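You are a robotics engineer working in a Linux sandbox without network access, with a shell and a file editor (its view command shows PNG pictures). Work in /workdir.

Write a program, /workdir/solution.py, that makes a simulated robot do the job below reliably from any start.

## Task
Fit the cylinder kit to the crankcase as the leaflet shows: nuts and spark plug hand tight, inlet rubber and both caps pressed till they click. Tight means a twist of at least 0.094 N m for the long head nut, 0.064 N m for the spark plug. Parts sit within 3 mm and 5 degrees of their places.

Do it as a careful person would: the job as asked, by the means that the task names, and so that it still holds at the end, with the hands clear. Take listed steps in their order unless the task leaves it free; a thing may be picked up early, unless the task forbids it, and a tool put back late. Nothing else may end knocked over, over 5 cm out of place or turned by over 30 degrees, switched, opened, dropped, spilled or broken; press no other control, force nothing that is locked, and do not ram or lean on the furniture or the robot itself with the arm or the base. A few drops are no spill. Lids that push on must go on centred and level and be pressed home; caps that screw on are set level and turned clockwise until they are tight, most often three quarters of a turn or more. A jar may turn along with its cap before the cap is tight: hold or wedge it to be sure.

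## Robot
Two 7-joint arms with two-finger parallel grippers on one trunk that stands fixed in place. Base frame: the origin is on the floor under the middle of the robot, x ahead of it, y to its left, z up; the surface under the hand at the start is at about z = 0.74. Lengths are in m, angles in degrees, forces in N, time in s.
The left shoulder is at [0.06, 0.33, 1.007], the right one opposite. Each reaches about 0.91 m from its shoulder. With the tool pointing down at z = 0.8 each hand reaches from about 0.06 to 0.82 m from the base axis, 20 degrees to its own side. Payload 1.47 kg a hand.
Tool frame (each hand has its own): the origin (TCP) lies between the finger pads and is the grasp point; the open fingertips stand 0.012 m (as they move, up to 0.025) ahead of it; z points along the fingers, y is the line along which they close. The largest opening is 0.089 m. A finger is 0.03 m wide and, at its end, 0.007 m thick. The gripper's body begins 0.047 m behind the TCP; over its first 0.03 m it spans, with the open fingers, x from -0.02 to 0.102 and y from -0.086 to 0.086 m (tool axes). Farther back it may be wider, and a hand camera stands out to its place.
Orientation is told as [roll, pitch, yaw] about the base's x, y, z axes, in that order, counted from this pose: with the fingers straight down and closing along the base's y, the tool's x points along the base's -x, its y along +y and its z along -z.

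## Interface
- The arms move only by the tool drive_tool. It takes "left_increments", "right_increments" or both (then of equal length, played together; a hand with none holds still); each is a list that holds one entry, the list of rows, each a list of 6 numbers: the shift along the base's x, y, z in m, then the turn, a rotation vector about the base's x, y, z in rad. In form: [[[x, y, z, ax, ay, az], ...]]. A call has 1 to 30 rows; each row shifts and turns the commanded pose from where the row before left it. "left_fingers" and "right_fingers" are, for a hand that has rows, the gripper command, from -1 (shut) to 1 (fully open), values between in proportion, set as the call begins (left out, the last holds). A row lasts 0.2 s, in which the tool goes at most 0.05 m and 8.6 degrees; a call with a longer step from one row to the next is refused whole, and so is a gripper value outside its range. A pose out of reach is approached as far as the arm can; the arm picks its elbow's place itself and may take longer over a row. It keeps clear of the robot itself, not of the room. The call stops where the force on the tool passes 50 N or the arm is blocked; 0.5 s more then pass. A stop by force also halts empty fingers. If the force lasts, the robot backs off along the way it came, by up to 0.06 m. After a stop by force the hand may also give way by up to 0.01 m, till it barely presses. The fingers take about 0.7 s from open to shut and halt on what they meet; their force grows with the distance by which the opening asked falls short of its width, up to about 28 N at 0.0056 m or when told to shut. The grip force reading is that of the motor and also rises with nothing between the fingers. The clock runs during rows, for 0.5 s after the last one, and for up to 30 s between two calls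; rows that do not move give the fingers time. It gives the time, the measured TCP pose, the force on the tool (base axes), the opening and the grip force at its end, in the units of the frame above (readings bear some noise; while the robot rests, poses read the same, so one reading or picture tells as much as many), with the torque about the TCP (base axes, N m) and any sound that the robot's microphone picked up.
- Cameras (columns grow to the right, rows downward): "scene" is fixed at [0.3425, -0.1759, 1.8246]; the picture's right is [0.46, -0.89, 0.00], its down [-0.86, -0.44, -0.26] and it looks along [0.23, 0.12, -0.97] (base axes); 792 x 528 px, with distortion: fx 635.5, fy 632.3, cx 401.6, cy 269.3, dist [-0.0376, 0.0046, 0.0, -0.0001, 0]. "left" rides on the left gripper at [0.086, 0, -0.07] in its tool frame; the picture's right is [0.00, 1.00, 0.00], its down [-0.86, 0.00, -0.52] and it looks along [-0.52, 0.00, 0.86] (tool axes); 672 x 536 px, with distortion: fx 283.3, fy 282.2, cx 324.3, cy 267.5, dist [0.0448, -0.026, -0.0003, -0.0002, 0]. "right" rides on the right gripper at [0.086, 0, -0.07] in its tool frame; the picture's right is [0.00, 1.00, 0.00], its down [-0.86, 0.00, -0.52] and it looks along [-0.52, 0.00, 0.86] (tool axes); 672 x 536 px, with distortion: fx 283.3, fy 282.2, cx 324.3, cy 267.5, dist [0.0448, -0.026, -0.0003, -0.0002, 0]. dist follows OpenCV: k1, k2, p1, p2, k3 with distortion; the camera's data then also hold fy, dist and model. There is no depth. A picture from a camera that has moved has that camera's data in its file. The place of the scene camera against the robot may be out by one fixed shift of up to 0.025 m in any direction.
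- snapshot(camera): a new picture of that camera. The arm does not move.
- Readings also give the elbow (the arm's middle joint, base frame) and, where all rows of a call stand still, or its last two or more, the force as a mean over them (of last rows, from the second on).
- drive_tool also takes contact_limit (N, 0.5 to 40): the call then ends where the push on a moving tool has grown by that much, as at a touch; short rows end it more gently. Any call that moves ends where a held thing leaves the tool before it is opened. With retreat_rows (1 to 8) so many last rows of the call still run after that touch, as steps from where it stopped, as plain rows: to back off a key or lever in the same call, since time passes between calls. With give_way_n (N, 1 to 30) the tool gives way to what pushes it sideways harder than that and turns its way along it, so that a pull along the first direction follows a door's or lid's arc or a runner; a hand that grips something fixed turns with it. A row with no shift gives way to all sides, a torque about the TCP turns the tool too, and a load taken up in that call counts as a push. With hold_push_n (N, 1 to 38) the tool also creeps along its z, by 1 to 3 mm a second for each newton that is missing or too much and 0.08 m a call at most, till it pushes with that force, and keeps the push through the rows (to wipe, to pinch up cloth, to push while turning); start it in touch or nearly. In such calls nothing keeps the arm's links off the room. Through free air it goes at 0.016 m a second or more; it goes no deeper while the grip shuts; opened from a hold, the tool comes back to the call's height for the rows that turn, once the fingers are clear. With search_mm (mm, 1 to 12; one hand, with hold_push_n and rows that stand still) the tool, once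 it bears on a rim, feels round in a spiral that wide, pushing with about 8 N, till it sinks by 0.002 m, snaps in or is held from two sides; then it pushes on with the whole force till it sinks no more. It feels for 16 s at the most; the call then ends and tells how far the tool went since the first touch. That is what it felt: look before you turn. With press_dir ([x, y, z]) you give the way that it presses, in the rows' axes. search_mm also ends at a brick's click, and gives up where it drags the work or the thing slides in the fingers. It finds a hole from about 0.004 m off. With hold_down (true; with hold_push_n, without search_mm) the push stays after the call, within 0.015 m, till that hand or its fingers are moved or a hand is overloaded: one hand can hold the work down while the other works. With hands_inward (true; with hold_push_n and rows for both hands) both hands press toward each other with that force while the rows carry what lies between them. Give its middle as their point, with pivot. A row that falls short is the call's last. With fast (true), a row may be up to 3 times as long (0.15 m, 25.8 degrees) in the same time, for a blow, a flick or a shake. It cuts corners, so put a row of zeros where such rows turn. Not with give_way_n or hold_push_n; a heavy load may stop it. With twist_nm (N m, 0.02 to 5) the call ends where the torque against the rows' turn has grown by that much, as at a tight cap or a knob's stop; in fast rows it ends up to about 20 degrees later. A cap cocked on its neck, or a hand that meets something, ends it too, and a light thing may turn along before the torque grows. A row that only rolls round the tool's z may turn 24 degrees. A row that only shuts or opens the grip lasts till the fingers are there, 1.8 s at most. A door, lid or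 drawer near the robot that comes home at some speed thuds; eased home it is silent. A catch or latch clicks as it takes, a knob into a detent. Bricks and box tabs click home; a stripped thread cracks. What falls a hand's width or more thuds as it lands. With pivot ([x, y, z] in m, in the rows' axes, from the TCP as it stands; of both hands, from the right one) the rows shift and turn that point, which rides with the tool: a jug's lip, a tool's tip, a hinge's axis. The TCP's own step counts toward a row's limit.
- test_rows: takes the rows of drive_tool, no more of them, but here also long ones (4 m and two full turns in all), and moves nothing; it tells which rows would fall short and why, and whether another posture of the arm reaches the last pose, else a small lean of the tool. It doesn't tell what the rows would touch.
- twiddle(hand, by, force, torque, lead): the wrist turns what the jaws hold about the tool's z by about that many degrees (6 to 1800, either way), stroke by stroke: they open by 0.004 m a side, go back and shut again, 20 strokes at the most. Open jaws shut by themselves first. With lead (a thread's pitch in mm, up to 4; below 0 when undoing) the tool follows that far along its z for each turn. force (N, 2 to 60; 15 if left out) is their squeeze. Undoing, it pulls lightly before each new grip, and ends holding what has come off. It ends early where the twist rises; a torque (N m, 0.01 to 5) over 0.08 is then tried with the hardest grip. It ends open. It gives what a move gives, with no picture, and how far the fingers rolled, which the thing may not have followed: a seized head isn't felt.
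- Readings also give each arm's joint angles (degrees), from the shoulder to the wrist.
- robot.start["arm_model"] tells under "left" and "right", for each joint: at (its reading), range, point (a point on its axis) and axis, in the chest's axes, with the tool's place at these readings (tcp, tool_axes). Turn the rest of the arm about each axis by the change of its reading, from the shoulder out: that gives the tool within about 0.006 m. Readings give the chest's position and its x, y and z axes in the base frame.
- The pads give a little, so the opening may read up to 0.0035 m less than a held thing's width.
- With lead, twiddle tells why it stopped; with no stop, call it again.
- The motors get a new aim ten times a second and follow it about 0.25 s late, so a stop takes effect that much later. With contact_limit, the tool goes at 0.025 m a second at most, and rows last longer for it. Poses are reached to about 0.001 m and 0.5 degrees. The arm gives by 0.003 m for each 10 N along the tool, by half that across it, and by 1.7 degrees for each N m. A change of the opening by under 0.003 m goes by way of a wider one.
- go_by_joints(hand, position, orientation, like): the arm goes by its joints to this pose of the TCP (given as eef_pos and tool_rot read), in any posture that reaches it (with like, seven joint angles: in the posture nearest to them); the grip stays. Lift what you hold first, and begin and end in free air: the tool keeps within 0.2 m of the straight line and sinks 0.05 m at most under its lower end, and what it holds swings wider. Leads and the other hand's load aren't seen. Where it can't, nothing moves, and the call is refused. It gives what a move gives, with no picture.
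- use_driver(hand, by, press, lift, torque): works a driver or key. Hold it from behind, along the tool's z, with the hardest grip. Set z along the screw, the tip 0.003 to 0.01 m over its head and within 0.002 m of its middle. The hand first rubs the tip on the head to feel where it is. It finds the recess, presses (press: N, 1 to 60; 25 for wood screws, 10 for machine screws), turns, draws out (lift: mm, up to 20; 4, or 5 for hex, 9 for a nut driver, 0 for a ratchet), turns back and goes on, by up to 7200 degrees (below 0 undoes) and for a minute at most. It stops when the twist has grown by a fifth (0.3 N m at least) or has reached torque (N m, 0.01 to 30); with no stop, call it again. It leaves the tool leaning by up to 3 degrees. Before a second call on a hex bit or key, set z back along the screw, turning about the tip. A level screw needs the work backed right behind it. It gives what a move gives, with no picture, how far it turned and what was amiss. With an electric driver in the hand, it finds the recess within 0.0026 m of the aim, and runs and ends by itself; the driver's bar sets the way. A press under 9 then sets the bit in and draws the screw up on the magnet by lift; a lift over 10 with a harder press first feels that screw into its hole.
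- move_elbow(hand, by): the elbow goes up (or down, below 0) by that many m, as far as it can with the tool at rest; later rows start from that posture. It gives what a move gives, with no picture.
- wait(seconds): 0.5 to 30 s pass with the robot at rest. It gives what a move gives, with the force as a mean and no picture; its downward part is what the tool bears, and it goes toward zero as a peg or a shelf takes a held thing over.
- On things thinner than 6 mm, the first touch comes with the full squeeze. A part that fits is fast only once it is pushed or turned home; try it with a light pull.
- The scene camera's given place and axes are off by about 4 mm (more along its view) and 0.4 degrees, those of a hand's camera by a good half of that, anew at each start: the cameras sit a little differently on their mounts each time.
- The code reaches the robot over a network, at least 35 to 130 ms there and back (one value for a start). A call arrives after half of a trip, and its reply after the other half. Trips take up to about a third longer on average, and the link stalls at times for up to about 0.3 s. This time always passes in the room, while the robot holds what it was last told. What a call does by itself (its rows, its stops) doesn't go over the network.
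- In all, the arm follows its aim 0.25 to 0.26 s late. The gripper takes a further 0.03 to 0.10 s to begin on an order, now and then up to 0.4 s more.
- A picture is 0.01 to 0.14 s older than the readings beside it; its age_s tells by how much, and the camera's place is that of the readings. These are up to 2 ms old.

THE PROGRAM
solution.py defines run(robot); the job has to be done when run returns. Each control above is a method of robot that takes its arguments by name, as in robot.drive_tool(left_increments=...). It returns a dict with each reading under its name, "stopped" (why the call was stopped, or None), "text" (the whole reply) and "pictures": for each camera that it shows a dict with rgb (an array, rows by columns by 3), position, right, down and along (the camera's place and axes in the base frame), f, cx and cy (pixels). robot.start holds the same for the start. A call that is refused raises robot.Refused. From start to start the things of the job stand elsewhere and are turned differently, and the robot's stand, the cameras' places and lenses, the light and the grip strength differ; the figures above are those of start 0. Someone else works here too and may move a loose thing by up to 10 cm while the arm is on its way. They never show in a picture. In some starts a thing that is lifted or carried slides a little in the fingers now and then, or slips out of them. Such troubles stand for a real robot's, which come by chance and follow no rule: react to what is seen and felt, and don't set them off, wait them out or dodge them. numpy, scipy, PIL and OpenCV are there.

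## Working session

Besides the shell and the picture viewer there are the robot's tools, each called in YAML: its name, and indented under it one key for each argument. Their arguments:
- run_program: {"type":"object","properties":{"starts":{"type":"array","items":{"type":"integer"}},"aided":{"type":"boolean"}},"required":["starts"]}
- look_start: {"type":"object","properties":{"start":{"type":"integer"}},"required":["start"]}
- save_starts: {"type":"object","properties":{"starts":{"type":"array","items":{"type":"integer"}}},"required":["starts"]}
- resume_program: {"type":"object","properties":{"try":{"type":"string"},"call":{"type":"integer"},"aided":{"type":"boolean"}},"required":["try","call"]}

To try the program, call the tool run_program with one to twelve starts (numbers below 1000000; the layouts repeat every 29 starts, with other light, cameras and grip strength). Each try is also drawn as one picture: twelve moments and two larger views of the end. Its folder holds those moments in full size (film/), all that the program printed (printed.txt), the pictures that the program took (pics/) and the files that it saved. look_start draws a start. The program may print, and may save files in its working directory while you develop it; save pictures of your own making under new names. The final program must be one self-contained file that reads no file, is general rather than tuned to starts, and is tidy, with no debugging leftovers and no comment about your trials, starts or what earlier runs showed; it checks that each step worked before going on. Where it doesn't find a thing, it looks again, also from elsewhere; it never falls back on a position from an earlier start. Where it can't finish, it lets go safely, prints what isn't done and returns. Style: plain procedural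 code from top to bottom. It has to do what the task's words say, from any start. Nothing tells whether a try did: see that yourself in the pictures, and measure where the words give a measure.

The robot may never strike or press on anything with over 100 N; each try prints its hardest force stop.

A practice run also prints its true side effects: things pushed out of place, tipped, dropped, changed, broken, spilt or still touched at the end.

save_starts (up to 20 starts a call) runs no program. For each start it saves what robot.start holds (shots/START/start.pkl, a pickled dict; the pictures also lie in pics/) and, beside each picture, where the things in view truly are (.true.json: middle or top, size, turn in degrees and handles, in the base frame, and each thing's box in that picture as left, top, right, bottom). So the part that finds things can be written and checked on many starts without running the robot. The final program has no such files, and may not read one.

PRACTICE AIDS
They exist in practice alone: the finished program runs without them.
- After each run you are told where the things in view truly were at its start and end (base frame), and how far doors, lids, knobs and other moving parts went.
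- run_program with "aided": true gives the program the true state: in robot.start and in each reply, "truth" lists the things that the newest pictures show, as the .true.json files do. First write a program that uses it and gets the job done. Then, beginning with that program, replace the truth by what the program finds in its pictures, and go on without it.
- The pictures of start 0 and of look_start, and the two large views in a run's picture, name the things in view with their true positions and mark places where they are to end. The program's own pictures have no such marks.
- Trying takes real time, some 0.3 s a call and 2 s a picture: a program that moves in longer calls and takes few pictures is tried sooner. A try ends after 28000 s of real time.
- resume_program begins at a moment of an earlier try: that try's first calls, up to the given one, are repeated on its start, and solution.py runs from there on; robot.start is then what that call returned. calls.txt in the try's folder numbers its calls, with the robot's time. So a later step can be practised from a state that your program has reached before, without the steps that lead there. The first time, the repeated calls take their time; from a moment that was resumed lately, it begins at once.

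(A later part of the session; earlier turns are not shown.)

```bash
cd /workdir && cat xlib.py dev.py mk.sh sh.py; cat x5.py
```

```text
# ---- experiment helpers (not part of the solution)
import pickle
np.set_printoptions(precision=2,suppress=True,linewidth=200)
def init(robot): ROBOT.link=robot; ROBOT.now=robot.start; ROBOT.f=open('log.txt','w')
def log(*a): print(*a,file=ROBOT.f,flush=True)
def snap(h,name):
    r=ROBOT.link.snapshot(camera=h); d={k:v for k,v in ROBOT.now.items() if k!='pictures'}; d['truth']=r.get('truth'); d['hand']=h
    pickle.dump((r['pictures'][h],d),open(name+'.pkl','wb'))
def st(h,tag):
    T=tool(h); t=ROBOT.now['text']; import re
    extra=[l for l in t.split('\n') if not re.match(r'(left|right)[_ ]|chest|clock',l)]
    log(tag,'tcp',T[:3,3]*1000,'tipz-deck %.1f'%((T[2,3]+T[2,2]*fingertip(opening(h))-DECK)*1000),'w %.1f'%(opening(h)*1000),'F',force(h),'M',np.array(ROBOT.now[h+'_ft_torque']),' | '.join(extra)[:330])
def down(yaw,tilt=0): return turn(Z,yaw)@turn(Y,-tilt)@DOWN
def tipat(p,yaw,w,dx=0,tilt=0):
    R=down(yaw,tilt); return pose(np.array(p)-R@[dx,0,fingertip(w)],R)
def over(h,T,z=1.0):
    a=tool(h)
    if a[2,3]<z-0.005: glide(h,shifted(a,[0,0,z-a[2,3]]))
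    a=tool(h); b=shifted(T,[0,0,max(z-T[2,3],0)])
    ja,jb=posture(h,a)[0][6],posture(h,b)[0][6]
    if abs(ja-jb)>100: 
        if not jump(h,b): log('jump refused')
    glide(h,b)
def settle(h,T,within=0.25*MM):
    for k in range(12):
        e=difference(T,tool(h))
        if np.linalg.norm(e[:2])<within and abs(e[2])<2*within: break
        e[:3]*=0.5; drive(h,[np.r_[0,0,2*MM,0,0,0]+e,np.r_[0,0,-2*MM,0,0,0]]+2*STILL)
    return k
def look_pose(target,dist,elev,az,up=14):
    R=down(az,90-elev-31.16+up); e,a=np.radians(elev),np.radians(az)
    c=np.array(target)-dist*np.array([np.cos(e)*np.cos(a),np.cos(e)*np.sin(a),-np.sin(e)])
    return pose(c-R@CAMERA_MOUNT[:3,3],R)
C=pose([0.4953,0.0241,DECK],turn(Z,-85.1))
def at(x,y,z): return carry(C,np.array([x,y,z])*MM)
def take(h,tag,P,G,wo,wg):
    """P part pose, G tool pose"""
    set_fingers(h,wo); over(h,G); glide(h,shifted(G,[0,0,0.04])); snap(h,tag+'_pre'); glide(h,G,0.01); settle(h,G,0.5*MM); st(h,tag+' at')
    set_fingers(h,wg); st(h,'shut'); rel=inverse(tool(h))@P; log('rel',rel[:3,3]*1000); rel[1,3]=0
    glide(h,shifted(tool(h),[0,0,0.03]),0.01); st(h,'lifted'); snap(h,tag+'_held'); return rel
def lower(h,d,lim=4,row=1.0):
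    return drive(h,[np.r_[0,0,-row*MM,0,0,0]]*int(round(d/row)),contact_limit=lim)
def zof(h,rel): return ((tool(h)@rel)[2,3]-DECK)*1000
def inspect(h,tag,z,az=40,el=45,d=0.2,x=0):
    set_fingers(h,0.089); L=look_pose(at(x,0,z),d,el,az); over(h,L,1.03); glide(h,L); snap(h,tag)
MOUNT_ERROR.update(left=nudged(np.eye(4),np.array([-0.000147, 0.002666, 0.000728, -0.000102, 0.003162, -0.002949])), right=nudged(np.eye(4),np.array([0.002029, -0.001015, 0.004399, 0.003366, -0.001744, 0.001037])))
def tw(h,**k):
    call('twiddle',hand=h,**k); st(h,'twiddle')
# development helpers: exec the src pieces into this namespace
import glob,pickle,os,time,sys
for _f in sorted(glob.glob('/workdir/src/[a-y]_*.py')): exec(compile(open(_f).read(),_f,'exec'))
np.set_printoptions(precision=4,suppress=True,linewidth=200)
def V(f,hand=None):
    pic,r=pickle.load(open(f,'rb')); h=hand or r.get('hand') or ('left' if 'sl' in f else 'right')
    v=make_view(pic,h); v.r=r; v.pic_given=v.given; v.given=pose(r[h+'_eef_pos'],Rotation.from_euler('xyz',r[h+'_tool_rot'],degrees=True).as_matrix()@np.diag([-1,1,-1.]))@CAMERA_MOUNT; v.name=f.split('/')[-1][:-4]
    if 'gripper_hulls' in globals(): v.screens=gripper_hulls(v.given@inverse(CAMERA_MOUNT),r[h+'_width'])
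    return v
def save(n,rgb): cv2.imwrite(f'/workdir/v/{n}.png',np.ascontiguousarray(rgb[...,::-1]))
def grid(ims,n):
    ims=ims+[ims[0]*0]*(-len(ims)%n); return np.vstack([np.hstack(ims[i:i+n]) for i in range(0,len(ims),n)])
def overlay(v,items,c,size,out=400,screens=(),gain=1.0,flip=True,label=''):
    c=np.array(c,float); u,w=project(v,c); half=size/2*v.focal[0]/carry(inverse(camera(v)),c)[2]; z=out/2/half
    A=np.float32([[-z,0,z*(u+half)],[0,-z,z*(w+half)]])
    im=cv2.warpAffine(np.clip(255*(v.rgb/255)**(1/gain),0,255).astype(np.uint8),A,(out,out),flags=cv2.INTER_CUBIC)
    for sh,T in items:
        e=sh.edges[visible_edges(sh,T,v,screens,most=3000)]
        if not len(e): continue
        _,_,off,m=match_edges(v,e,T,1.0)
        uv=project(v,carry(T,e[:,:3]))@A[:,:2].T+A[:,2]
        for p,k in zip(uv,m): cv2.circle(im,tuple(np.round(p*4).astype(int)),3,(0,255,255) if k>0.4 else (255,0,255),-1,cv2.LINE_AA,2)
    cv2.putText(im,getattr(v,'name','')+label,(5,15),0,0.5,(255,255,0),1); return im
def measure(build,par,free,T,views,slack,spreads=(3,2,2,1.5,1.5,1,1,1,1),calibrate=False,screens=(),prior=3.0):
    """joint fit of pose, named sizes and (optionally) mount errors"""
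    par=dict(par); p0=dict(par); start=T; hands=sorted({v.hand for v in views}) if calibrate else []
    n=6+len(free)+6*len(hands)
    sig=np.r_[np.array(slack)*np.repeat([MM,np.radians(1)],3),[prior]*len(free),([3*MM]*3+[np.radians(.4)]*3)*len(hands)]
    for sp in spreads:
        sh=build(Record(**par)); D=[(build(Record(**{**par,k:par[k]+1e-5})).edges[:,:3]-sh.edges[:,:3])/1e-5 for k in free]
        H=np.diag(sig**-2.); g=-H@np.concatenate([difference(T,start),[par[k]-p0[k] for k in free]]+[difference(MOUNT_ERROR[h],np.eye(4)) for h in hands]); ms=[];os_=[]
        for v in views:
            rows=visible_edges(sh,T,v,screens,most=1500); e=sh.edges[rows]
            if not len(e): continue
            pts,nm,off,m=match_edges(v,e,T,sp); pull=nm*v.focal/pts[:,2:]; pull=np.c_[pull,-dot(pull,pts[:,:2])/pts[:,2]]
            w=pull@camera(v)[:3,:3].T; J=np.zeros((len(e),n)); J[:,:3]=w; J[:,3:6]=np.cross(e[:,:3]@T[:3,:3].T,w)
            for i,d in enumerate(D): J[:,6+i]=dot(d[rows]@T[:3,:3].T,w)
            if hands:
                i=6+len(free)+6*hands.index(v.hand); J[:,i:i+6]=np.c_[-pull,-np.cross(pts,pull)]
            W=J.T*m/(2+sp**2); H+=W@J; g+=W@off; ms.append(m); os_.append(off)
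        s=np.linalg.solve(H,g); T=nudged(T,s[:6])
        for i,k in enumerate(free): par[k]+=s[6+i]
        for i,h in enumerate(hands): MOUNT_ERROR[h]=nudged(MOUNT_ERROR[h],s[6+len(free)+6*i:][:6])
    sd=np.sqrt(np.diag(np.linalg.inv(H))); m=np.concatenate(ms); o=np.concatenate(os_)
    print('score %.3f rms %.3f'%(m.mean(),np.sqrt((m*o*o).sum()/m.sum())),show(T),' '.join(f'{k}={par[k]:.2f}'+(f'(±{sd[6+i]:.1f})' if sd[6+i]>0.15 else '') for i,k in enumerate(free)))
    for h in hands: print(h,'mount',difference(MOUNT_ERROR[h],np.eye(4))*np.repeat([1000,57.3],3))
    return par,T
def show(T): return 'pos %s yaw %.1f tilt %.1f'%(np.round(T[:3,3]*1000,1),heading(T[:3,0]),angle(T[:3,2],Z))
#!/bin/bash
# experiment build: src pieces + xlib + given file
cd /workdir; cat src/a_*.py src/b_*.py src/c_*.py src/d_*.py xlib.py "$1" > solution.py
# sh.py run names... : crops of hand pictures
from dev import *
import re
d=glob.glob(f'runs/{sys.argv[1]}_*')[0]; ims=[]
if os.path.exists(d+'/log.txt'): print(re.sub(r' +',' ',re.sub(r'(left|right) joints allow.*?\]','',open(d+'/log.txt').read())))
for n in sys.argv[2:]:
    v=V(f'{d}/{n}.pkl'); im=np.clip(255*(v.rgb/255)**0.75,0,255).astype(np.uint8)[::-1,::-1][150:450,198:498]; im=cv2.resize(im,None,fx=1.25,fy=1.25,interpolation=cv2.INTER_CUBIC); cv2.putText(im,n,(5,15),0,.5,(255,255,0)); ims.append(im)
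if ims: save('a',grid(ims,min(len(ims),5 if len(ims)>8 else 4)))
def run(robot):
    init(robot); h='right'
    set_fingers(h,0.022); T=tipat(at(*STUDS[0],100.6),-60,0.013); over(h,T,1.0); glide(h,T,0.01); settle(h,T)
    tw(h,by=1800,lead=1,force=15,torque=0.15); tw(h,by=90,lead=1,force=15,torque=0.15)
    glide(h,shifted(tool(h),[0,0,0.04]),0.02)
    P=pose([0.4305,-0.3250,BOARD])
    rel=take(h,'plug',P,tipat(P[:3,3]+[0,0,0.035],-85,0.012),0.026,0.007)
    T=pose(at(0,0,99))@inverse(rel); over(h,T,1.03); glide(h,T,0.01); settle(h,T); snap(h,'plug_above')
    lower(h,14,3,0.5); st(h,'down %.1f'%zof(h,rel)); snap(h,'plug_down')
    for i in range(4):
        tw(h,by=1800,lead=1.25,force=15,torque=0.12); log('z',zof(h,rel)); snap(h,f'plug_t{i}')
        if ROBOT.now['stopped']: break
    glide(h,shifted(tool(h),[0,0,0.045]),0.02); snap(h,'plug_end')
    P=pose([0.653,-0.414,TABLE])
    rel=take(h,'red',P,tipat(P[:3,3]+[0,0,0.012],-85,0.0207),0.034,0.0)
    T=pose(at(0,0,152))@inverse(rel); over(h,T,T[2,3]); glide(h,T,0.01); settle(h,T); snap(h,'red_above')
    for lim in(3,8,15):
        lower(h,40,lim,2); st(h,'down %.1f'%zof(h,rel)); snap(h,f'red_down{lim}')
        if 'click' in ROBOT.now['text']: break
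    set_fingers(h,0.034); glide(h,shifted(tool(h),[0,0,0.045]),0.02); snap(h,'red_end')
    glide(h,pose([0.38,-0.25,1.08],down(-60)))
    h='left'
    P=pose([0.5597,0.369,0.7735],turn(Z,-89.6))
    rel=take(h,'reed',P,P@tipat([0.010,0,0.0015],180,0.038),0.052,0.0)
    T=C@pose([0.082,0,0.012])@inverse(rel); over(h,T,1.08); glide(h,T,0.02); settle(h,T); snap(h,'reed_above')
    lower(h,32,4,2); st(h,'down %.1f'%zof(h,rel)); snap(h,'reed_down')
    set_fingers(h,0.05); glide(h,shifted(tool(h),[0,0,0.06]),0.02); snap(h,'reed_end')
    glide(h,shifted(tool(h),[0,0,1.08-tool(h)[2,3]]))
```

```bash
cd /workdir && cat tab.py cat.py cam.py; python3 tab.py | head -150; ls start0 start0/pics shots/0 shots/0/pics runs
```

```text
import json,collections
T=collections.defaultdict(list)
for s in range(29):
    th=json.load(open(f'shots/{s}/pics/000_scene.true.json'))['things']
    for t in th: T[t['name']].append((s,t))
for n,l in T.items():
    print('==',n,len(l), l[0][1]['size'], set(k for s,t in l for k in t))
    if n in('head washer',):
        l=l[::4]
    print('; '.join(f"{s}:{t['centre'][0]:.3f},{t['centre'][1]:.3f},{t['centre'][2]:.3f} y{t['yaw']:.0f} t{t['tilt']}" for s,t in l))
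from cam import *
import glob
def rd(s): return [d for d in glob.glob(f'runs/00[456]_start{s}')][0]
def tile(s):
    a=load(rd(s)+'/sl1.pkl')[0]['rgb'][::-1,::-1][130:536,190:640]
    b=load(rd(s)+'/sr1.pkl')[0]['rgb'][::-1,::-1][130:536,30:560]
    t=np.ascontiguousarray(np.hstack([a,b])); cv2.putText(t,str(s),(5,400),0,1,(255,0,255),2); return t
if __name__=='__main__':
  for k,ss in enumerate([range(0,10),range(10,20),range(20,29)]):
    ts=[tile(s) for s in ss]
    if len(ts)%2: ts.append(ts[-1]*0)
    save(f'cat{k}',np.vstack([np.hstack(ts[i:i+2]) for i in range(0,len(ts),2)]))
import numpy as np, cv2, pickle, json
def load(f):
    pic, r = pickle.load(open(f,'rb')); return pic, r
def axes(pic): return np.array([pic['right'],pic['down'],pic['along']],float)
def proj(pic,P):
    P=np.asarray(P,float); q=(P-np.array(pic['position']))@axes(pic).T
    x=q[...,0]/q[...,2]; y=q[...,1]/q[...,2]
    k1,k2,p1,p2,k3=pic['dist']; r2=np.minimum(x*x+y*y,2.6); g=1+k1*r2+k2*r2*r2+k3*r2**3
    xd=x*g+2*p1*x*y+p2*(r2+2*x*x); yd=y*g+p1*(r2+2*y*y)+2*p2*x*y
    return np.stack([pic['f']*xd+pic['cx'],pic['fy']*yd+pic['cy']],-1)
def ortho(pic,x0,x1,y0,y1,z,res,interp=cv2.INTER_CUBIC):
    xs=np.arange(x1,x0,-res); ys=np.arange(y1,y0,-res)
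    X,Y=np.meshgrid(xs,ys,indexing='ij')
    uv=proj(pic,np.stack([X,Y,np.full_like(X,z)],-1)).astype(np.float32)
    return cv2.remap(pic['rgb'],uv[...,0],uv[...,1],interp)
def save(n,rgb): cv2.imwrite(f'/workdir/v/{n}.png',np.ascontiguousarray(rgb[...,::-1]))
== crankcase stand 29 [0.19, 0.14, 0.186] {'yaw', 'tilt', 'name', 'foot_top_z', 'centre', 'size', 'box'}
0:0.493,0.044,0.833 y-175 t0; 1:0.574,0.007,0.833 y-83 t0; 2:0.471,0.125,0.833 y-102 t0; 3:0.560,-0.023,0.833 y-1 t0; 4:0.521,0.064,0.833 y-129 t0; 5:0.633,0.097,0.833 y-86 t0; 6:0.410,0.080,0.833 y-85 t0; 7:0.648,0.097,0.833 y-78 t0; 8:0.505,0.005,0.833 y174 t0; 9:0.508,0.149,0.833 y37 t0; 10:0.430,0.122,0.833 y2 t0; 11:0.563,0.012,0.833 y-90 t0; 12:0.532,0.004,0.833 y-167 t0; 13:0.566,0.051,0.833 y-87 t0; 14:0.515,-0.009,0.833 y-16 t0; 15:0.615,-0.034,0.833 y128 t0; 16:0.404,0.022,0.833 y-85 t0; 17:0.559,0.026,0.833 y-175 t0; 18:0.463,-0.044,0.833 y-86 t0; 19:0.658,0.012,0.833 y-67 t0; 20:0.498,-0.004,0.833 y-85 t0; 21:0.561,0.102,0.833 y39 t0; 22:0.489,0.121,0.833 y105 t0; 23:0.657,0.170,0.833 y-94 t0; 24:0.536,0.034,0.833 y-85 t0; 25:0.486,0.142,0.833 y-179 t0; 26:0.349,0.019,0.833 y74 t0; 27:0.583,0.098,0.833 y25 t0; 28:0.426,0.024,0.833 y180 t0
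== hollow dowel 58 [0.009, 0.009, 0.016] {'yaw', 'tilt', 'name', 'foot_top_z', 'centre', 'size', 'box'}
0:0.568,0.254,0.757 y-180 t0; 0:0.541,0.223,0.757 y34 t0; 1:0.458,0.085,0.748 y-94 t0; 1:0.413,0.239,0.748 y167 t0; 2:0.404,0.436,0.748 y95 t0; 2:0.510,0.508,0.748 y-61 t0; 3:0.507,0.403,0.748 y-143 t0; 3:0.617,0.125,0.748 y124 t0; 4:0.455,0.304,0.748 y18 t0; 4:0.434,0.469,0.748 y153 t0; 5:0.506,0.399,0.757 y-36 t0; 5:0.607,0.495,0.748 y-100 t0; 6:0.562,0.224,0.757 y-48 t0; 6:0.323,0.207,0.757 y-121 t0; 7:0.643,0.524,0.748 y84 t0; 7:0.796,0.434,0.748 y109 t0; 8:0.629,0.336,0.748 y179 t0; 8:0.535,0.399,0.748 y24 t0; 9:0.751,0.479,0.748 y46 t0; 9:0.364,0.215,0.748 y-142 t0; 10:0.358,0.246,0.748 y-128 t0; 10:0.614,0.464,0.757 y166 t0; 11:0.442,0.040,0.748 y-51 t0; 11:0.799,0.317,0.748 y-79 t0; 12:0.491,0.292,0.757 y-57 t0; 12:0.437,0.407,0.748 y31 t0; 13:0.385,0.087,0.748 y145 t0; 13:0.438,0.125,0.748 y-161 t0; 14:0.709,0.405,0.748 y45 t0; 14:0.369,-0.035,0.748 y159 t0; 15:0.410,0.344,0.748 y-57 t0; 15:0.681,0.351,0.748 y-178 t0; 16:0.652,0.148,0.744 y62 t90; 16:0.330,0.340,0.748 y-127 t0; 17:0.739,0.436,0.748 y-97 t0; 17:0.630,0.433,0.748 y-132 t0; 18:0.329,0.305,0.748 y-12 t0; 18:0.339,0.254,0.748 y40 t0; 19:0.662,0.417,0.748 y-56 t0; 19:0.698,0.163,0.744 y6 t90; 20:0.355,0.275,0.757 y18 t0; 20:0.432,0.399,0.748 y-173 t0; 21:0.511,0.477,0.748 y8 t0; 21:0.435,0.315,0.748 y40 t0; 22:0.319,0.265,0.757 y-172 t0; 22:0.571,0.259,0.757 y122 t0; 23:0.413,0.428,0.748 y-15 t0; 23:0.711,0.384,0.757 y-89 t0; 24:0.329,0.348,0.748 y-80 t0; 24:0.364,0.031,0.748 y-149 t0; 25:0.682,0.278,0.757 y-60 t0; 25:0.359,0.415,0.748 y89 t0; 26:0.286,0.164,0.748 y125 t0; 26:0.525,0.143,0.748 y29 t0; 27:0.429,0.191,0.748 y-37 t0; 27:0.567,0.504,0.748 y130 t0; 28:0.622,0.256,0.757 y107 t0; 28:0.355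,0.387,0.744 y-96 t90
== green base gasket 29 [0.061, 0.061, 0.002] {'yaw', 'tilt', 'name', 'foot_top_z', 'centre', 'size', 'box'}
0:0.461,0.225,0.758 y-91 t0; 1:0.518,0.210,0.758 y-90 t0; 2:0.468,0.310,0.758 y-90 t0; 3:0.518,0.210,0.758 y-90 t0; 4:0.518,0.260,0.758 y-90 t0; 5:0.557,0.303,0.758 y-90 t0; 6:0.368,0.260,0.758 y-90 t0; 7:0.468,0.310,0.758 y-90 t0; 8:0.359,0.208,0.758 y-93 t0; 9:0.368,0.360,0.758 y-90 t0; 10:0.418,0.310,0.758 y-90 t0; 11:0.460,0.207,0.758 y-89 t0; 12:0.534,0.242,0.758 y-91 t0; 13:0.457,0.232,0.758 y-88 t0; 14:0.453,0.165,0.758 y-84 t0; 15:0.468,0.160,0.758 y-90 t0; 16:0.418,0.210,0.758 y-90 t0; 17:0.378,0.267,0.758 y-90 t0; 18:0.418,0.160,0.758 y-90 t0; 19:0.507,0.231,0.758 y-90 t0; 20:0.408,0.207,0.758 y-89 t0; 21:0.521,0.297,0.758 y-90 t0; 22:0.358,0.315,0.758 y-92 t0; 23:0.499,0.357,0.758 y-92 t0; 24:0.418,0.265,0.758 y-97 t0; 25:0.476,0.330,0.758 y-97 t0; 26:0.368,0.210,0.758 y-90 t0; 27:0.518,0.310,0.758 y-90 t0; 28:0.418,0.260,0.758 y-90 t0
== cylinder barrel 29 [0.09, 0.103, 0.084] {'yaw', 'tilt', 'name', 'foot_top_z', 'centre', 'size', 'box'}
0:0.679,0.247,0.791 y92 t0; 1:0.720,0.194,0.791 y-24 t0; 2:0.680,0.386,0.791 y-83 t0; 3:0.729,0.164,0.791 y82 t0; 4:0.682,0.245,0.791 y-93 t0; 5:0.668,0.275,0.791 y80 t0; 6:0.531,0.500,0.785 y-20 t90; 7:0.462,0.173,0.782 y-63 t0; 8:0.480,0.209,0.791 y-93 t0; 9:0.535,0.357,0.791 y-175 t0; 10:0.616,0.278,0.791 y-169 t0; 11:0.656,0.194,0.791 y-124 t0; 12:0.655,0.247,0.791 y-91 t0; 13:0.577,0.244,0.791 y-88 t0; 14:0.612,0.249,0.791 y-11 t0; 15:0.664,0.160,0.791 y98 t0; 16:0.603,0.057,0.782 y41 t0; 17:0.498,0.273,0.791 y-90 t0; 18:0.601,0.128,0.791 y96 t0; 19:0.627,0.237,0.791 y-90 t0; 20:0.598,0.257,0.791 y-32 t0; 21:0.680,0.332,0.791 y-84 t0; 22:0.325,0.064,0.782 y177 t0; 23:0.620,0.360,0.791 y-92 t0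; 24:0.538,0.257,0.791 y-97 t0; 25:0.675,0.357,0.791 y-2 t0; 26:0.627,0.311,0.784 y121 t13; 27:0.717,0.300,0.791 y159 t0; 28:0.697,0.413,0.782 y-17 t0
== copper head gasket 29 [0.055, 0.055, 0.002] {'yaw', 'tilt', 'name', 'foot_top_z', 'centre', 'size', 'box'}
0:0.513,0.338,0.758 y-91 t0; 1:0.568,0.324,0.758 y-90 t0; 2:0.518,0.424,0.758 y-90 t0; 3:0.568,0.324,0.758 y-90 t0; 4:0.568,0.374,0.758 y-90 t0; 5:0.607,0.417,0.758 y-90 t0; 6:0.418,0.374,0.758 y-90 t0; 7:0.518,0.424,0.758 y-90 t0; 8:0.414,0.319,0.758 y-93 t0; 9:0.418,0.474,0.758 y-90 t0; 10:0.468,0.424,0.758 y-90 t0; 11:0.507,0.322,0.758 y-89 t0; 12:0.587,0.355,0.758 y-91 t0; 13:0.503,0.348,0.758 y-88 t0; 14:0.491,0.283,0.758 y-84 t0; 15:0.518,0.274,0.758 y-90 t0; 16:0.468,0.324,0.758 y-90 t0; 17:0.428,0.381,0.758 y-90 t0; 18:0.468,0.274,0.758 y-90 t0; 19:0.557,0.345,0.758 y-90 t0; 20:0.456,0.322,0.758 y-89 t0; 21:0.571,0.411,0.758 y-90 t0; 22:0.412,0.427,0.758 y-92 t0; 23:0.552,0.469,0.758 y-92 t0; 24:0.481,0.372,0.758 y-97 t0; 25:0.540,0.437,0.758 y-97 t0; 26:0.418,0.324,0.758 y-90 t0; 27:0.568,0.424,0.758 y-90 t0; 28:0.468,0.374,0.758 y-90 t0
== cylinder head 29 [0.088, 0.082, 0.026] {'yaw', 'tilt', 'name', 'foot_top_z', 'centre', 'size', 'box'}
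0:0.449,-0.370,0.758 y-176 t7; 1:0.676,-0.394,0.758 y-23 t5; 2:0.478,-0.258,0.761 y-164 t9; 3:0.806,-0.319,0.753 y-88 t0; 4:0.738,-0.164,0.763 y-81 t11; 5:0.789,-0.195,0.758 y-52 t5; 6:0.453,-0.382,0.758 y-117 t5; 7:0.588,-0.091,0.768 y179 t7; 8:0.465,-0.187,0.766 y-72 t4; 9:0.470,-0.063,0.766 y-113 t5; 10:0.700,-0.229,0.753 y-114 t0; 11:0.568,-0.157,0.766 y-105 t5; 12:0.762,-0.353,0.759 y114 t6; 13:0.678,-0.150,0.765 y169 t11; 14:0.714,-0.291,0.760 y160 t7; 15:0.524,-0.434,0.759 y58 t6; 16:0.459,-0.227,0.768 y111 t6; 17:0.699,-0.288,0.753 y-88 t0; 18:0.615,-0.244,0.767 y40 t10; 19:0.737,-0.163,0.763 y-176 t11; 20:0.543,-0.179,0.767 y-24 t6; 21:0.678,-0.093,0.768 y-90 t0; 22:0.464,-0.060,0.766 y9 t5; 23:0.635,-0.076,0.768 y-67 t6; 24:0.704,-0.350,0.753 y-27 t0; 25:0.673,-0.072,0.766 y73 t5; 26:0.538,-0.151,0.767 y-90 t11; 27:0.810,-0.161,0.753 y-10 t0; 28:0.701,-0.298,0.753 y-98 t0
== head washer 116 [0.015, 0.015, 0.002] {'yaw', 'tilt', 'name', 'foot_top_z', 'centre', 'size', 'box'}
0:0.440,-0.148,0.758 y-91 t0; 1:0.495,-0.160,0.758 y-90 t0; 2:0.423,-0.064,0.758 y-90 t0; 3:0.495,-0.160,0.758 y-90 t0; 4:0.495,-0.110,0.758 y-90 t0; 5:0.495,-0.060,0.758 y-90 t0; 6:0.353,-0.148,0.758 y-93 t0; 7:0.445,-0.060,0.758 y-90 t0; 8:0.345,-0.160,0.758 y-90 t0; 9:0.345,-0.010,0.758 y-90 t0; 10:0.395,-0.060,0.758 y-90 t0; 11:0.445,-0.160,0.758 y-90 t0; 12:0.495,-0.160,0.758 y-90 t0; 13:0.445,-0.110,0.758 y-90 t0; 14:0.445,-0.160,0.758 y-90 t0; 15:0.445,-0.210,0.758 y-90 t0; 16:0.407,-0.146,0.758 y-94 t0; 17:0.395,-0.110,0.758 y-90 t0; 18:0.395,-0.210,0.758 y-90 t0; 19:0.495,-0.169,0.758 y-88 t0; 20:0.395,-0.160,0.758 y-90 t0; 21:0.495,-0.060,0.758 y-90 t0; 22:0.345,-0.060,0.758 y-90 t0; 23:0.460,-0.023,0.758 y-88 t0; 24:0.395,-0.160,0.758 y-90 t0; 25:0.468,-0.051,0.758 y-94 t0; 26:0.345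,-0.160,0.758 y-90 t0; 27:0.495,-0.060,0.758 y-90 t0; 28:0.395,-0.110,0.758 y-90 t0
== reed valve block 29 [0.046, 0.038, 0.032] {'yaw', 'tilt', 'name', 'foot_top_z', 'centre', 'size', 'box'}
0:0.444,0.432,0.756 y179 t0; 1:0.474,0.316,0.765 y-144 t0; 2:0.724,0.479,0.756 y140 t0; 3:0.648,0.418,0.756 y126 t0; 4:0.527,0.476,0.756 y5 t0; 5:0.724,0.383,0.760 y-16 t55; 6:0.628,0.359,0.756 y-120 t0; 7:0.433,0.435,0.765 y-121 t0; 8:0.293,0.271,0.756 y-70 t0; 9:0.403,0.567,0.756 y-102 t0; 10:0.556,0.503,0.758 y45 t67; 11:0.532,0.194,0.765 y-98 t0; 12:0.430,0.336,0.756 y-180 t0; 13:0.623,0.378,0.765 y-44 t0; 14:0.418,0.403,0.756 y72 t0; 15:0.388,0.290,0.756 y127 t0; 16:0.330,0.228,0.756 y138 t0; 17:0.316,0.443,0.756 y-135 t0; 18:0.345,0.133,0.756 y-61 t0; 19:0.767,0.210,0.758 y144 t67; 20:0.560,0.369,0.765 y-89 t0; 21:0.610,0.522,0.756 y154 t0; 22:0.607,0.468,0.756 y-109 t0; 23:0.488,0.282,0.756 y117 t0; 24:0.585,0.362,0.760 y82 t55; 25:0.682,0.115,0.756 y175 t0; 26:0.340,0.413,0.758 y-122 t67; 27:0.744,0.160,0.756 y13 t0; 28:0.324,0.176,0.756 y106 t0
== long head nut 116 [0.013, 0.015, 0.027] {'yaw', 'tilt', 'name', 'foot_top_z', 'centre', 'size', 'box'}
0:0.714,-0.219,0.753 y-165 t0; 0:0.461,-0.063,0.753 y179 t0; 0:0.660,-0.418,0.753 y37 t0; 0:0.430,-0.081,0.753 y-15 t0; 1:0.434,-0.137,0.753 y-23 t0; 1:0.775,-0.291,0.753 y146 t0; 1:0.742,-0.154,0.762 y135 t0; 1:0.518,-0.339,0.762 y-5 t0; 2:0.462,-0.007,0.753 y-90 t0; 2:0.523,-0.173,0.762 y-18 t0; 2:0.505,-0.034,0.762 y138 t0; 2:0.663,0.135,0.753 y-13 t0; 3:0.755,0.086,0.753 y-161 t0; 3:0.467,-0.249,0.762 y164 t0; 3:0.455,-0.133,0.753 y-57 t0; 3:0.465,-0.286,0.762 y33 t0; 4:0.622,-0.352,0.753 y35 t0; 4:0.461,-0.322,0.753 y-161 t0; 4:0.818,-0.270,0.753 y75 t0; 4:0.697,-0.386,0.753 y45 t0; 5:0.757,0.154,0.753 y-1 t0; 5:0.492,0.017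,0.753 y170 t0; 5:0.517,-0.283,0.753 y-106 t0; 5:0.421,-0.082,0.753 y0 t0; 6:0.645,-0.350,0.753 y-85 t0; 6:0.306,0.037,0.753 y129 t0; 6:0.262,-0.204,0.753 y82 t0; 6:0.418,-0.227,0.762 y12 t0; 7:0.612,-0.284,0.753 y-133 t0; 7:0.380,-0.033,0.753 y-61 t0; 7:0.524,0.057,0.753 y176 t0; 7:0.470,0.030,0.753 y-134 t0; 8:0.287,-0.293,0.753 y-175 t0; 8:0.298,0.095,0.753 y-81 t0; 8:0.590,-0.101,0.753 y74 t0; 8:0.354,0.101,0.753 y-110 t0; 9:0.628,0.007,0.753 y36 t0; 9:0.377,-0.249,0.753 y137 t0; 9:0.361,0.172,0.753 y80 t0; 9:0.657,-0.147,0.753 y96 t0; 10:0.331,-0.121,0.753 y-150 t0; 10:0.489,-0.033,0.762 y101 t0; 10:0.563,0.109,0.753 y-171 t0; 10:0.364,-0.018,0.753 y-127 t0; 11:0.378,-0.310,0.753 y-51 t0; 11:0.456,-0.428,0.753 y83 t0; 11:0.404,0.000,0.753 y-62 t0; 11:0.378,-0.276,0.753 y-66 t0; 12:0.498,-0.370,0.746 y180 t90; 12:0.717,-0.188,0.762 y108 t0; 12:0.423,-0.249,0.753 y167 t0; 12:0.441,-0.336,0.746 y-142 t90; 13:0.688,0.012,0.753 y-162 t0; 13:0.408,0.046,0.753 y-110 t0; 13:0.379,-0.065,0.753 y-155 t0; 13:0.422,-0.009,0.753 y56 t0; 14:0.382,-0.138,0.753 y-23 t0; 14:0.676,-0.094,0.753 y-80 t0; 14:0.680,-0.385,0.753 y-21 t0; 14:0.443,-0.392,0.753 y57 t0; 15:0.545,-0.235,0.762 y-73 t0; 15:0.395,-0.109,0.753 y-69 t0; 15:0.784,-0.259,0.753 y-86 t0; 15:0.827,-0.333,0.753 y13 t0; 16:0.355,-0.210,0.746 y-93 t90; 16:0.512,0.037,0.753 y-117 t0; 16:0.600,-0.331,0.762 y65 t0; 16:0.522,-0.136,0.762 y41 t0; 17:0.411,0.083,0.753 y73 t0; 17:0.617,-0.145,0.762 y125 t0; 17:0.514,-0.346,0.753 y-106 t0; 17:0.577,-0.235,0.762 y110 t0; 18:0.347,-0.351,0.746 y-85 t90; 18:0.643,-0.039,0.753 y-69 t0; 18:0.461,-0.252,0.762 y-13 t0; 18:0.520,-0.325,0.762 y119 t0; 19:0.470,-0.043,0.753 y114 t0; 19:0.472,0.076,0.753 y21 t0; 19:0.602,-0.442,0.753 y94 t0; 19:0.496,-0.354,0.762 y-171 t0; 20:0.325,-0.214,0.753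 y-136 t0; 20:0.324,-0.047,0.753 y165 t0; 20:0.675,-0.133,0.753 y23 t0; 20:0.337,0.038,0.753 y-88 t0; 21:0.743,-0.327,0.753 y-177 t0; 21:0.650,-0.239,0.762 y127 t0; 21:0.572,-0.180,0.762 y162 t0; 21:0.751,0.095,0.753 y-118 t0; 22:0.358,-0.220,0.762 y-151 t0; 22:0.424,-0.269,0.753 y-123 t0; 22:0.468,-0.240,0.762 y-68 t0; 22:0.428,-0.338,0.753 y-58 t0; 23:0.530,0.189,0.753 y-28 t0; 23:0.760,-0.134,0.753 y-153 t0; 23:0.501,-0.071,0.762 y62 t0; 23:0.778,0.065,0.753 y11 t0; 24:0.738,-0.226,0.753 y110 t0; 24:0.425,0.035,0.753 y-132 t0; 24:0.333,-0.176,0.753 y-34 t0; 24:0.355,-0.346,0.753 y85 t0; 25:0.429,0.030,0.753 y90 t0; 25:0.488,-0.219,0.762 y59 t0; 25:0.589,-0.068,0.762 y-99 t0; 25:0.510,-0.327,0.753 y-129 t0; 26:0.586,-0.083,0.753 y-103 t0; 26:0.558,-0.012,0.753 y59 t0; 26:0.617,-0.004,0.753 y81 t0; 26:0.603,-0.315,0.753 y82 t0; 27:0.563,-0.218,0.762 y-94 t0; 27:0.673,-0.094,0.762 y-166 t0; 27:0.456,-0.135,0.753 y98 t0; 27:0.716,-0.101,0.762 y-2 t0; 28:0.628,-0.207,0.762 y56 t0; 28:0.490,-0.327,0.753 y170 t0; 28:0.531,0.146,0.753 y111 t0; 28:0.565,-0.060,0.746 y-45 t90
runs:
003_start0
004_start0
004_start1
004_start10
004_start11
004_start2
004_start3
004_start4
004_start5
004_start6
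004_start7
004_start8
004_start9
005_start12
005_start13
005_start14
005_start15
005_start16
005_start17
005_start18
005_start19
005_start20
005_start21
005_start22
005_start23
006_start24
006_start25
006_start26
006_start27
006_start28
007_start15
008_start20
009_start10
009_start20
009_start21
009_start6
010_start20
011_start5
012_start20
013_start20
014_start20
015_start20
016_start20
017_start20
018_start20

shots/0:
pics
start.pkl

shots/0/pics:
000_left.json
000_left.png
000_left.true.json
000_right.json
000_right.png
000_right.true.json
000_scene.json
000_scene.png
000_scene.true.json

start0:
pics

start0/pics:
000_left.json
000_left.png
000_right.json
000_right.png
000_scene.json
000_scene.png
```

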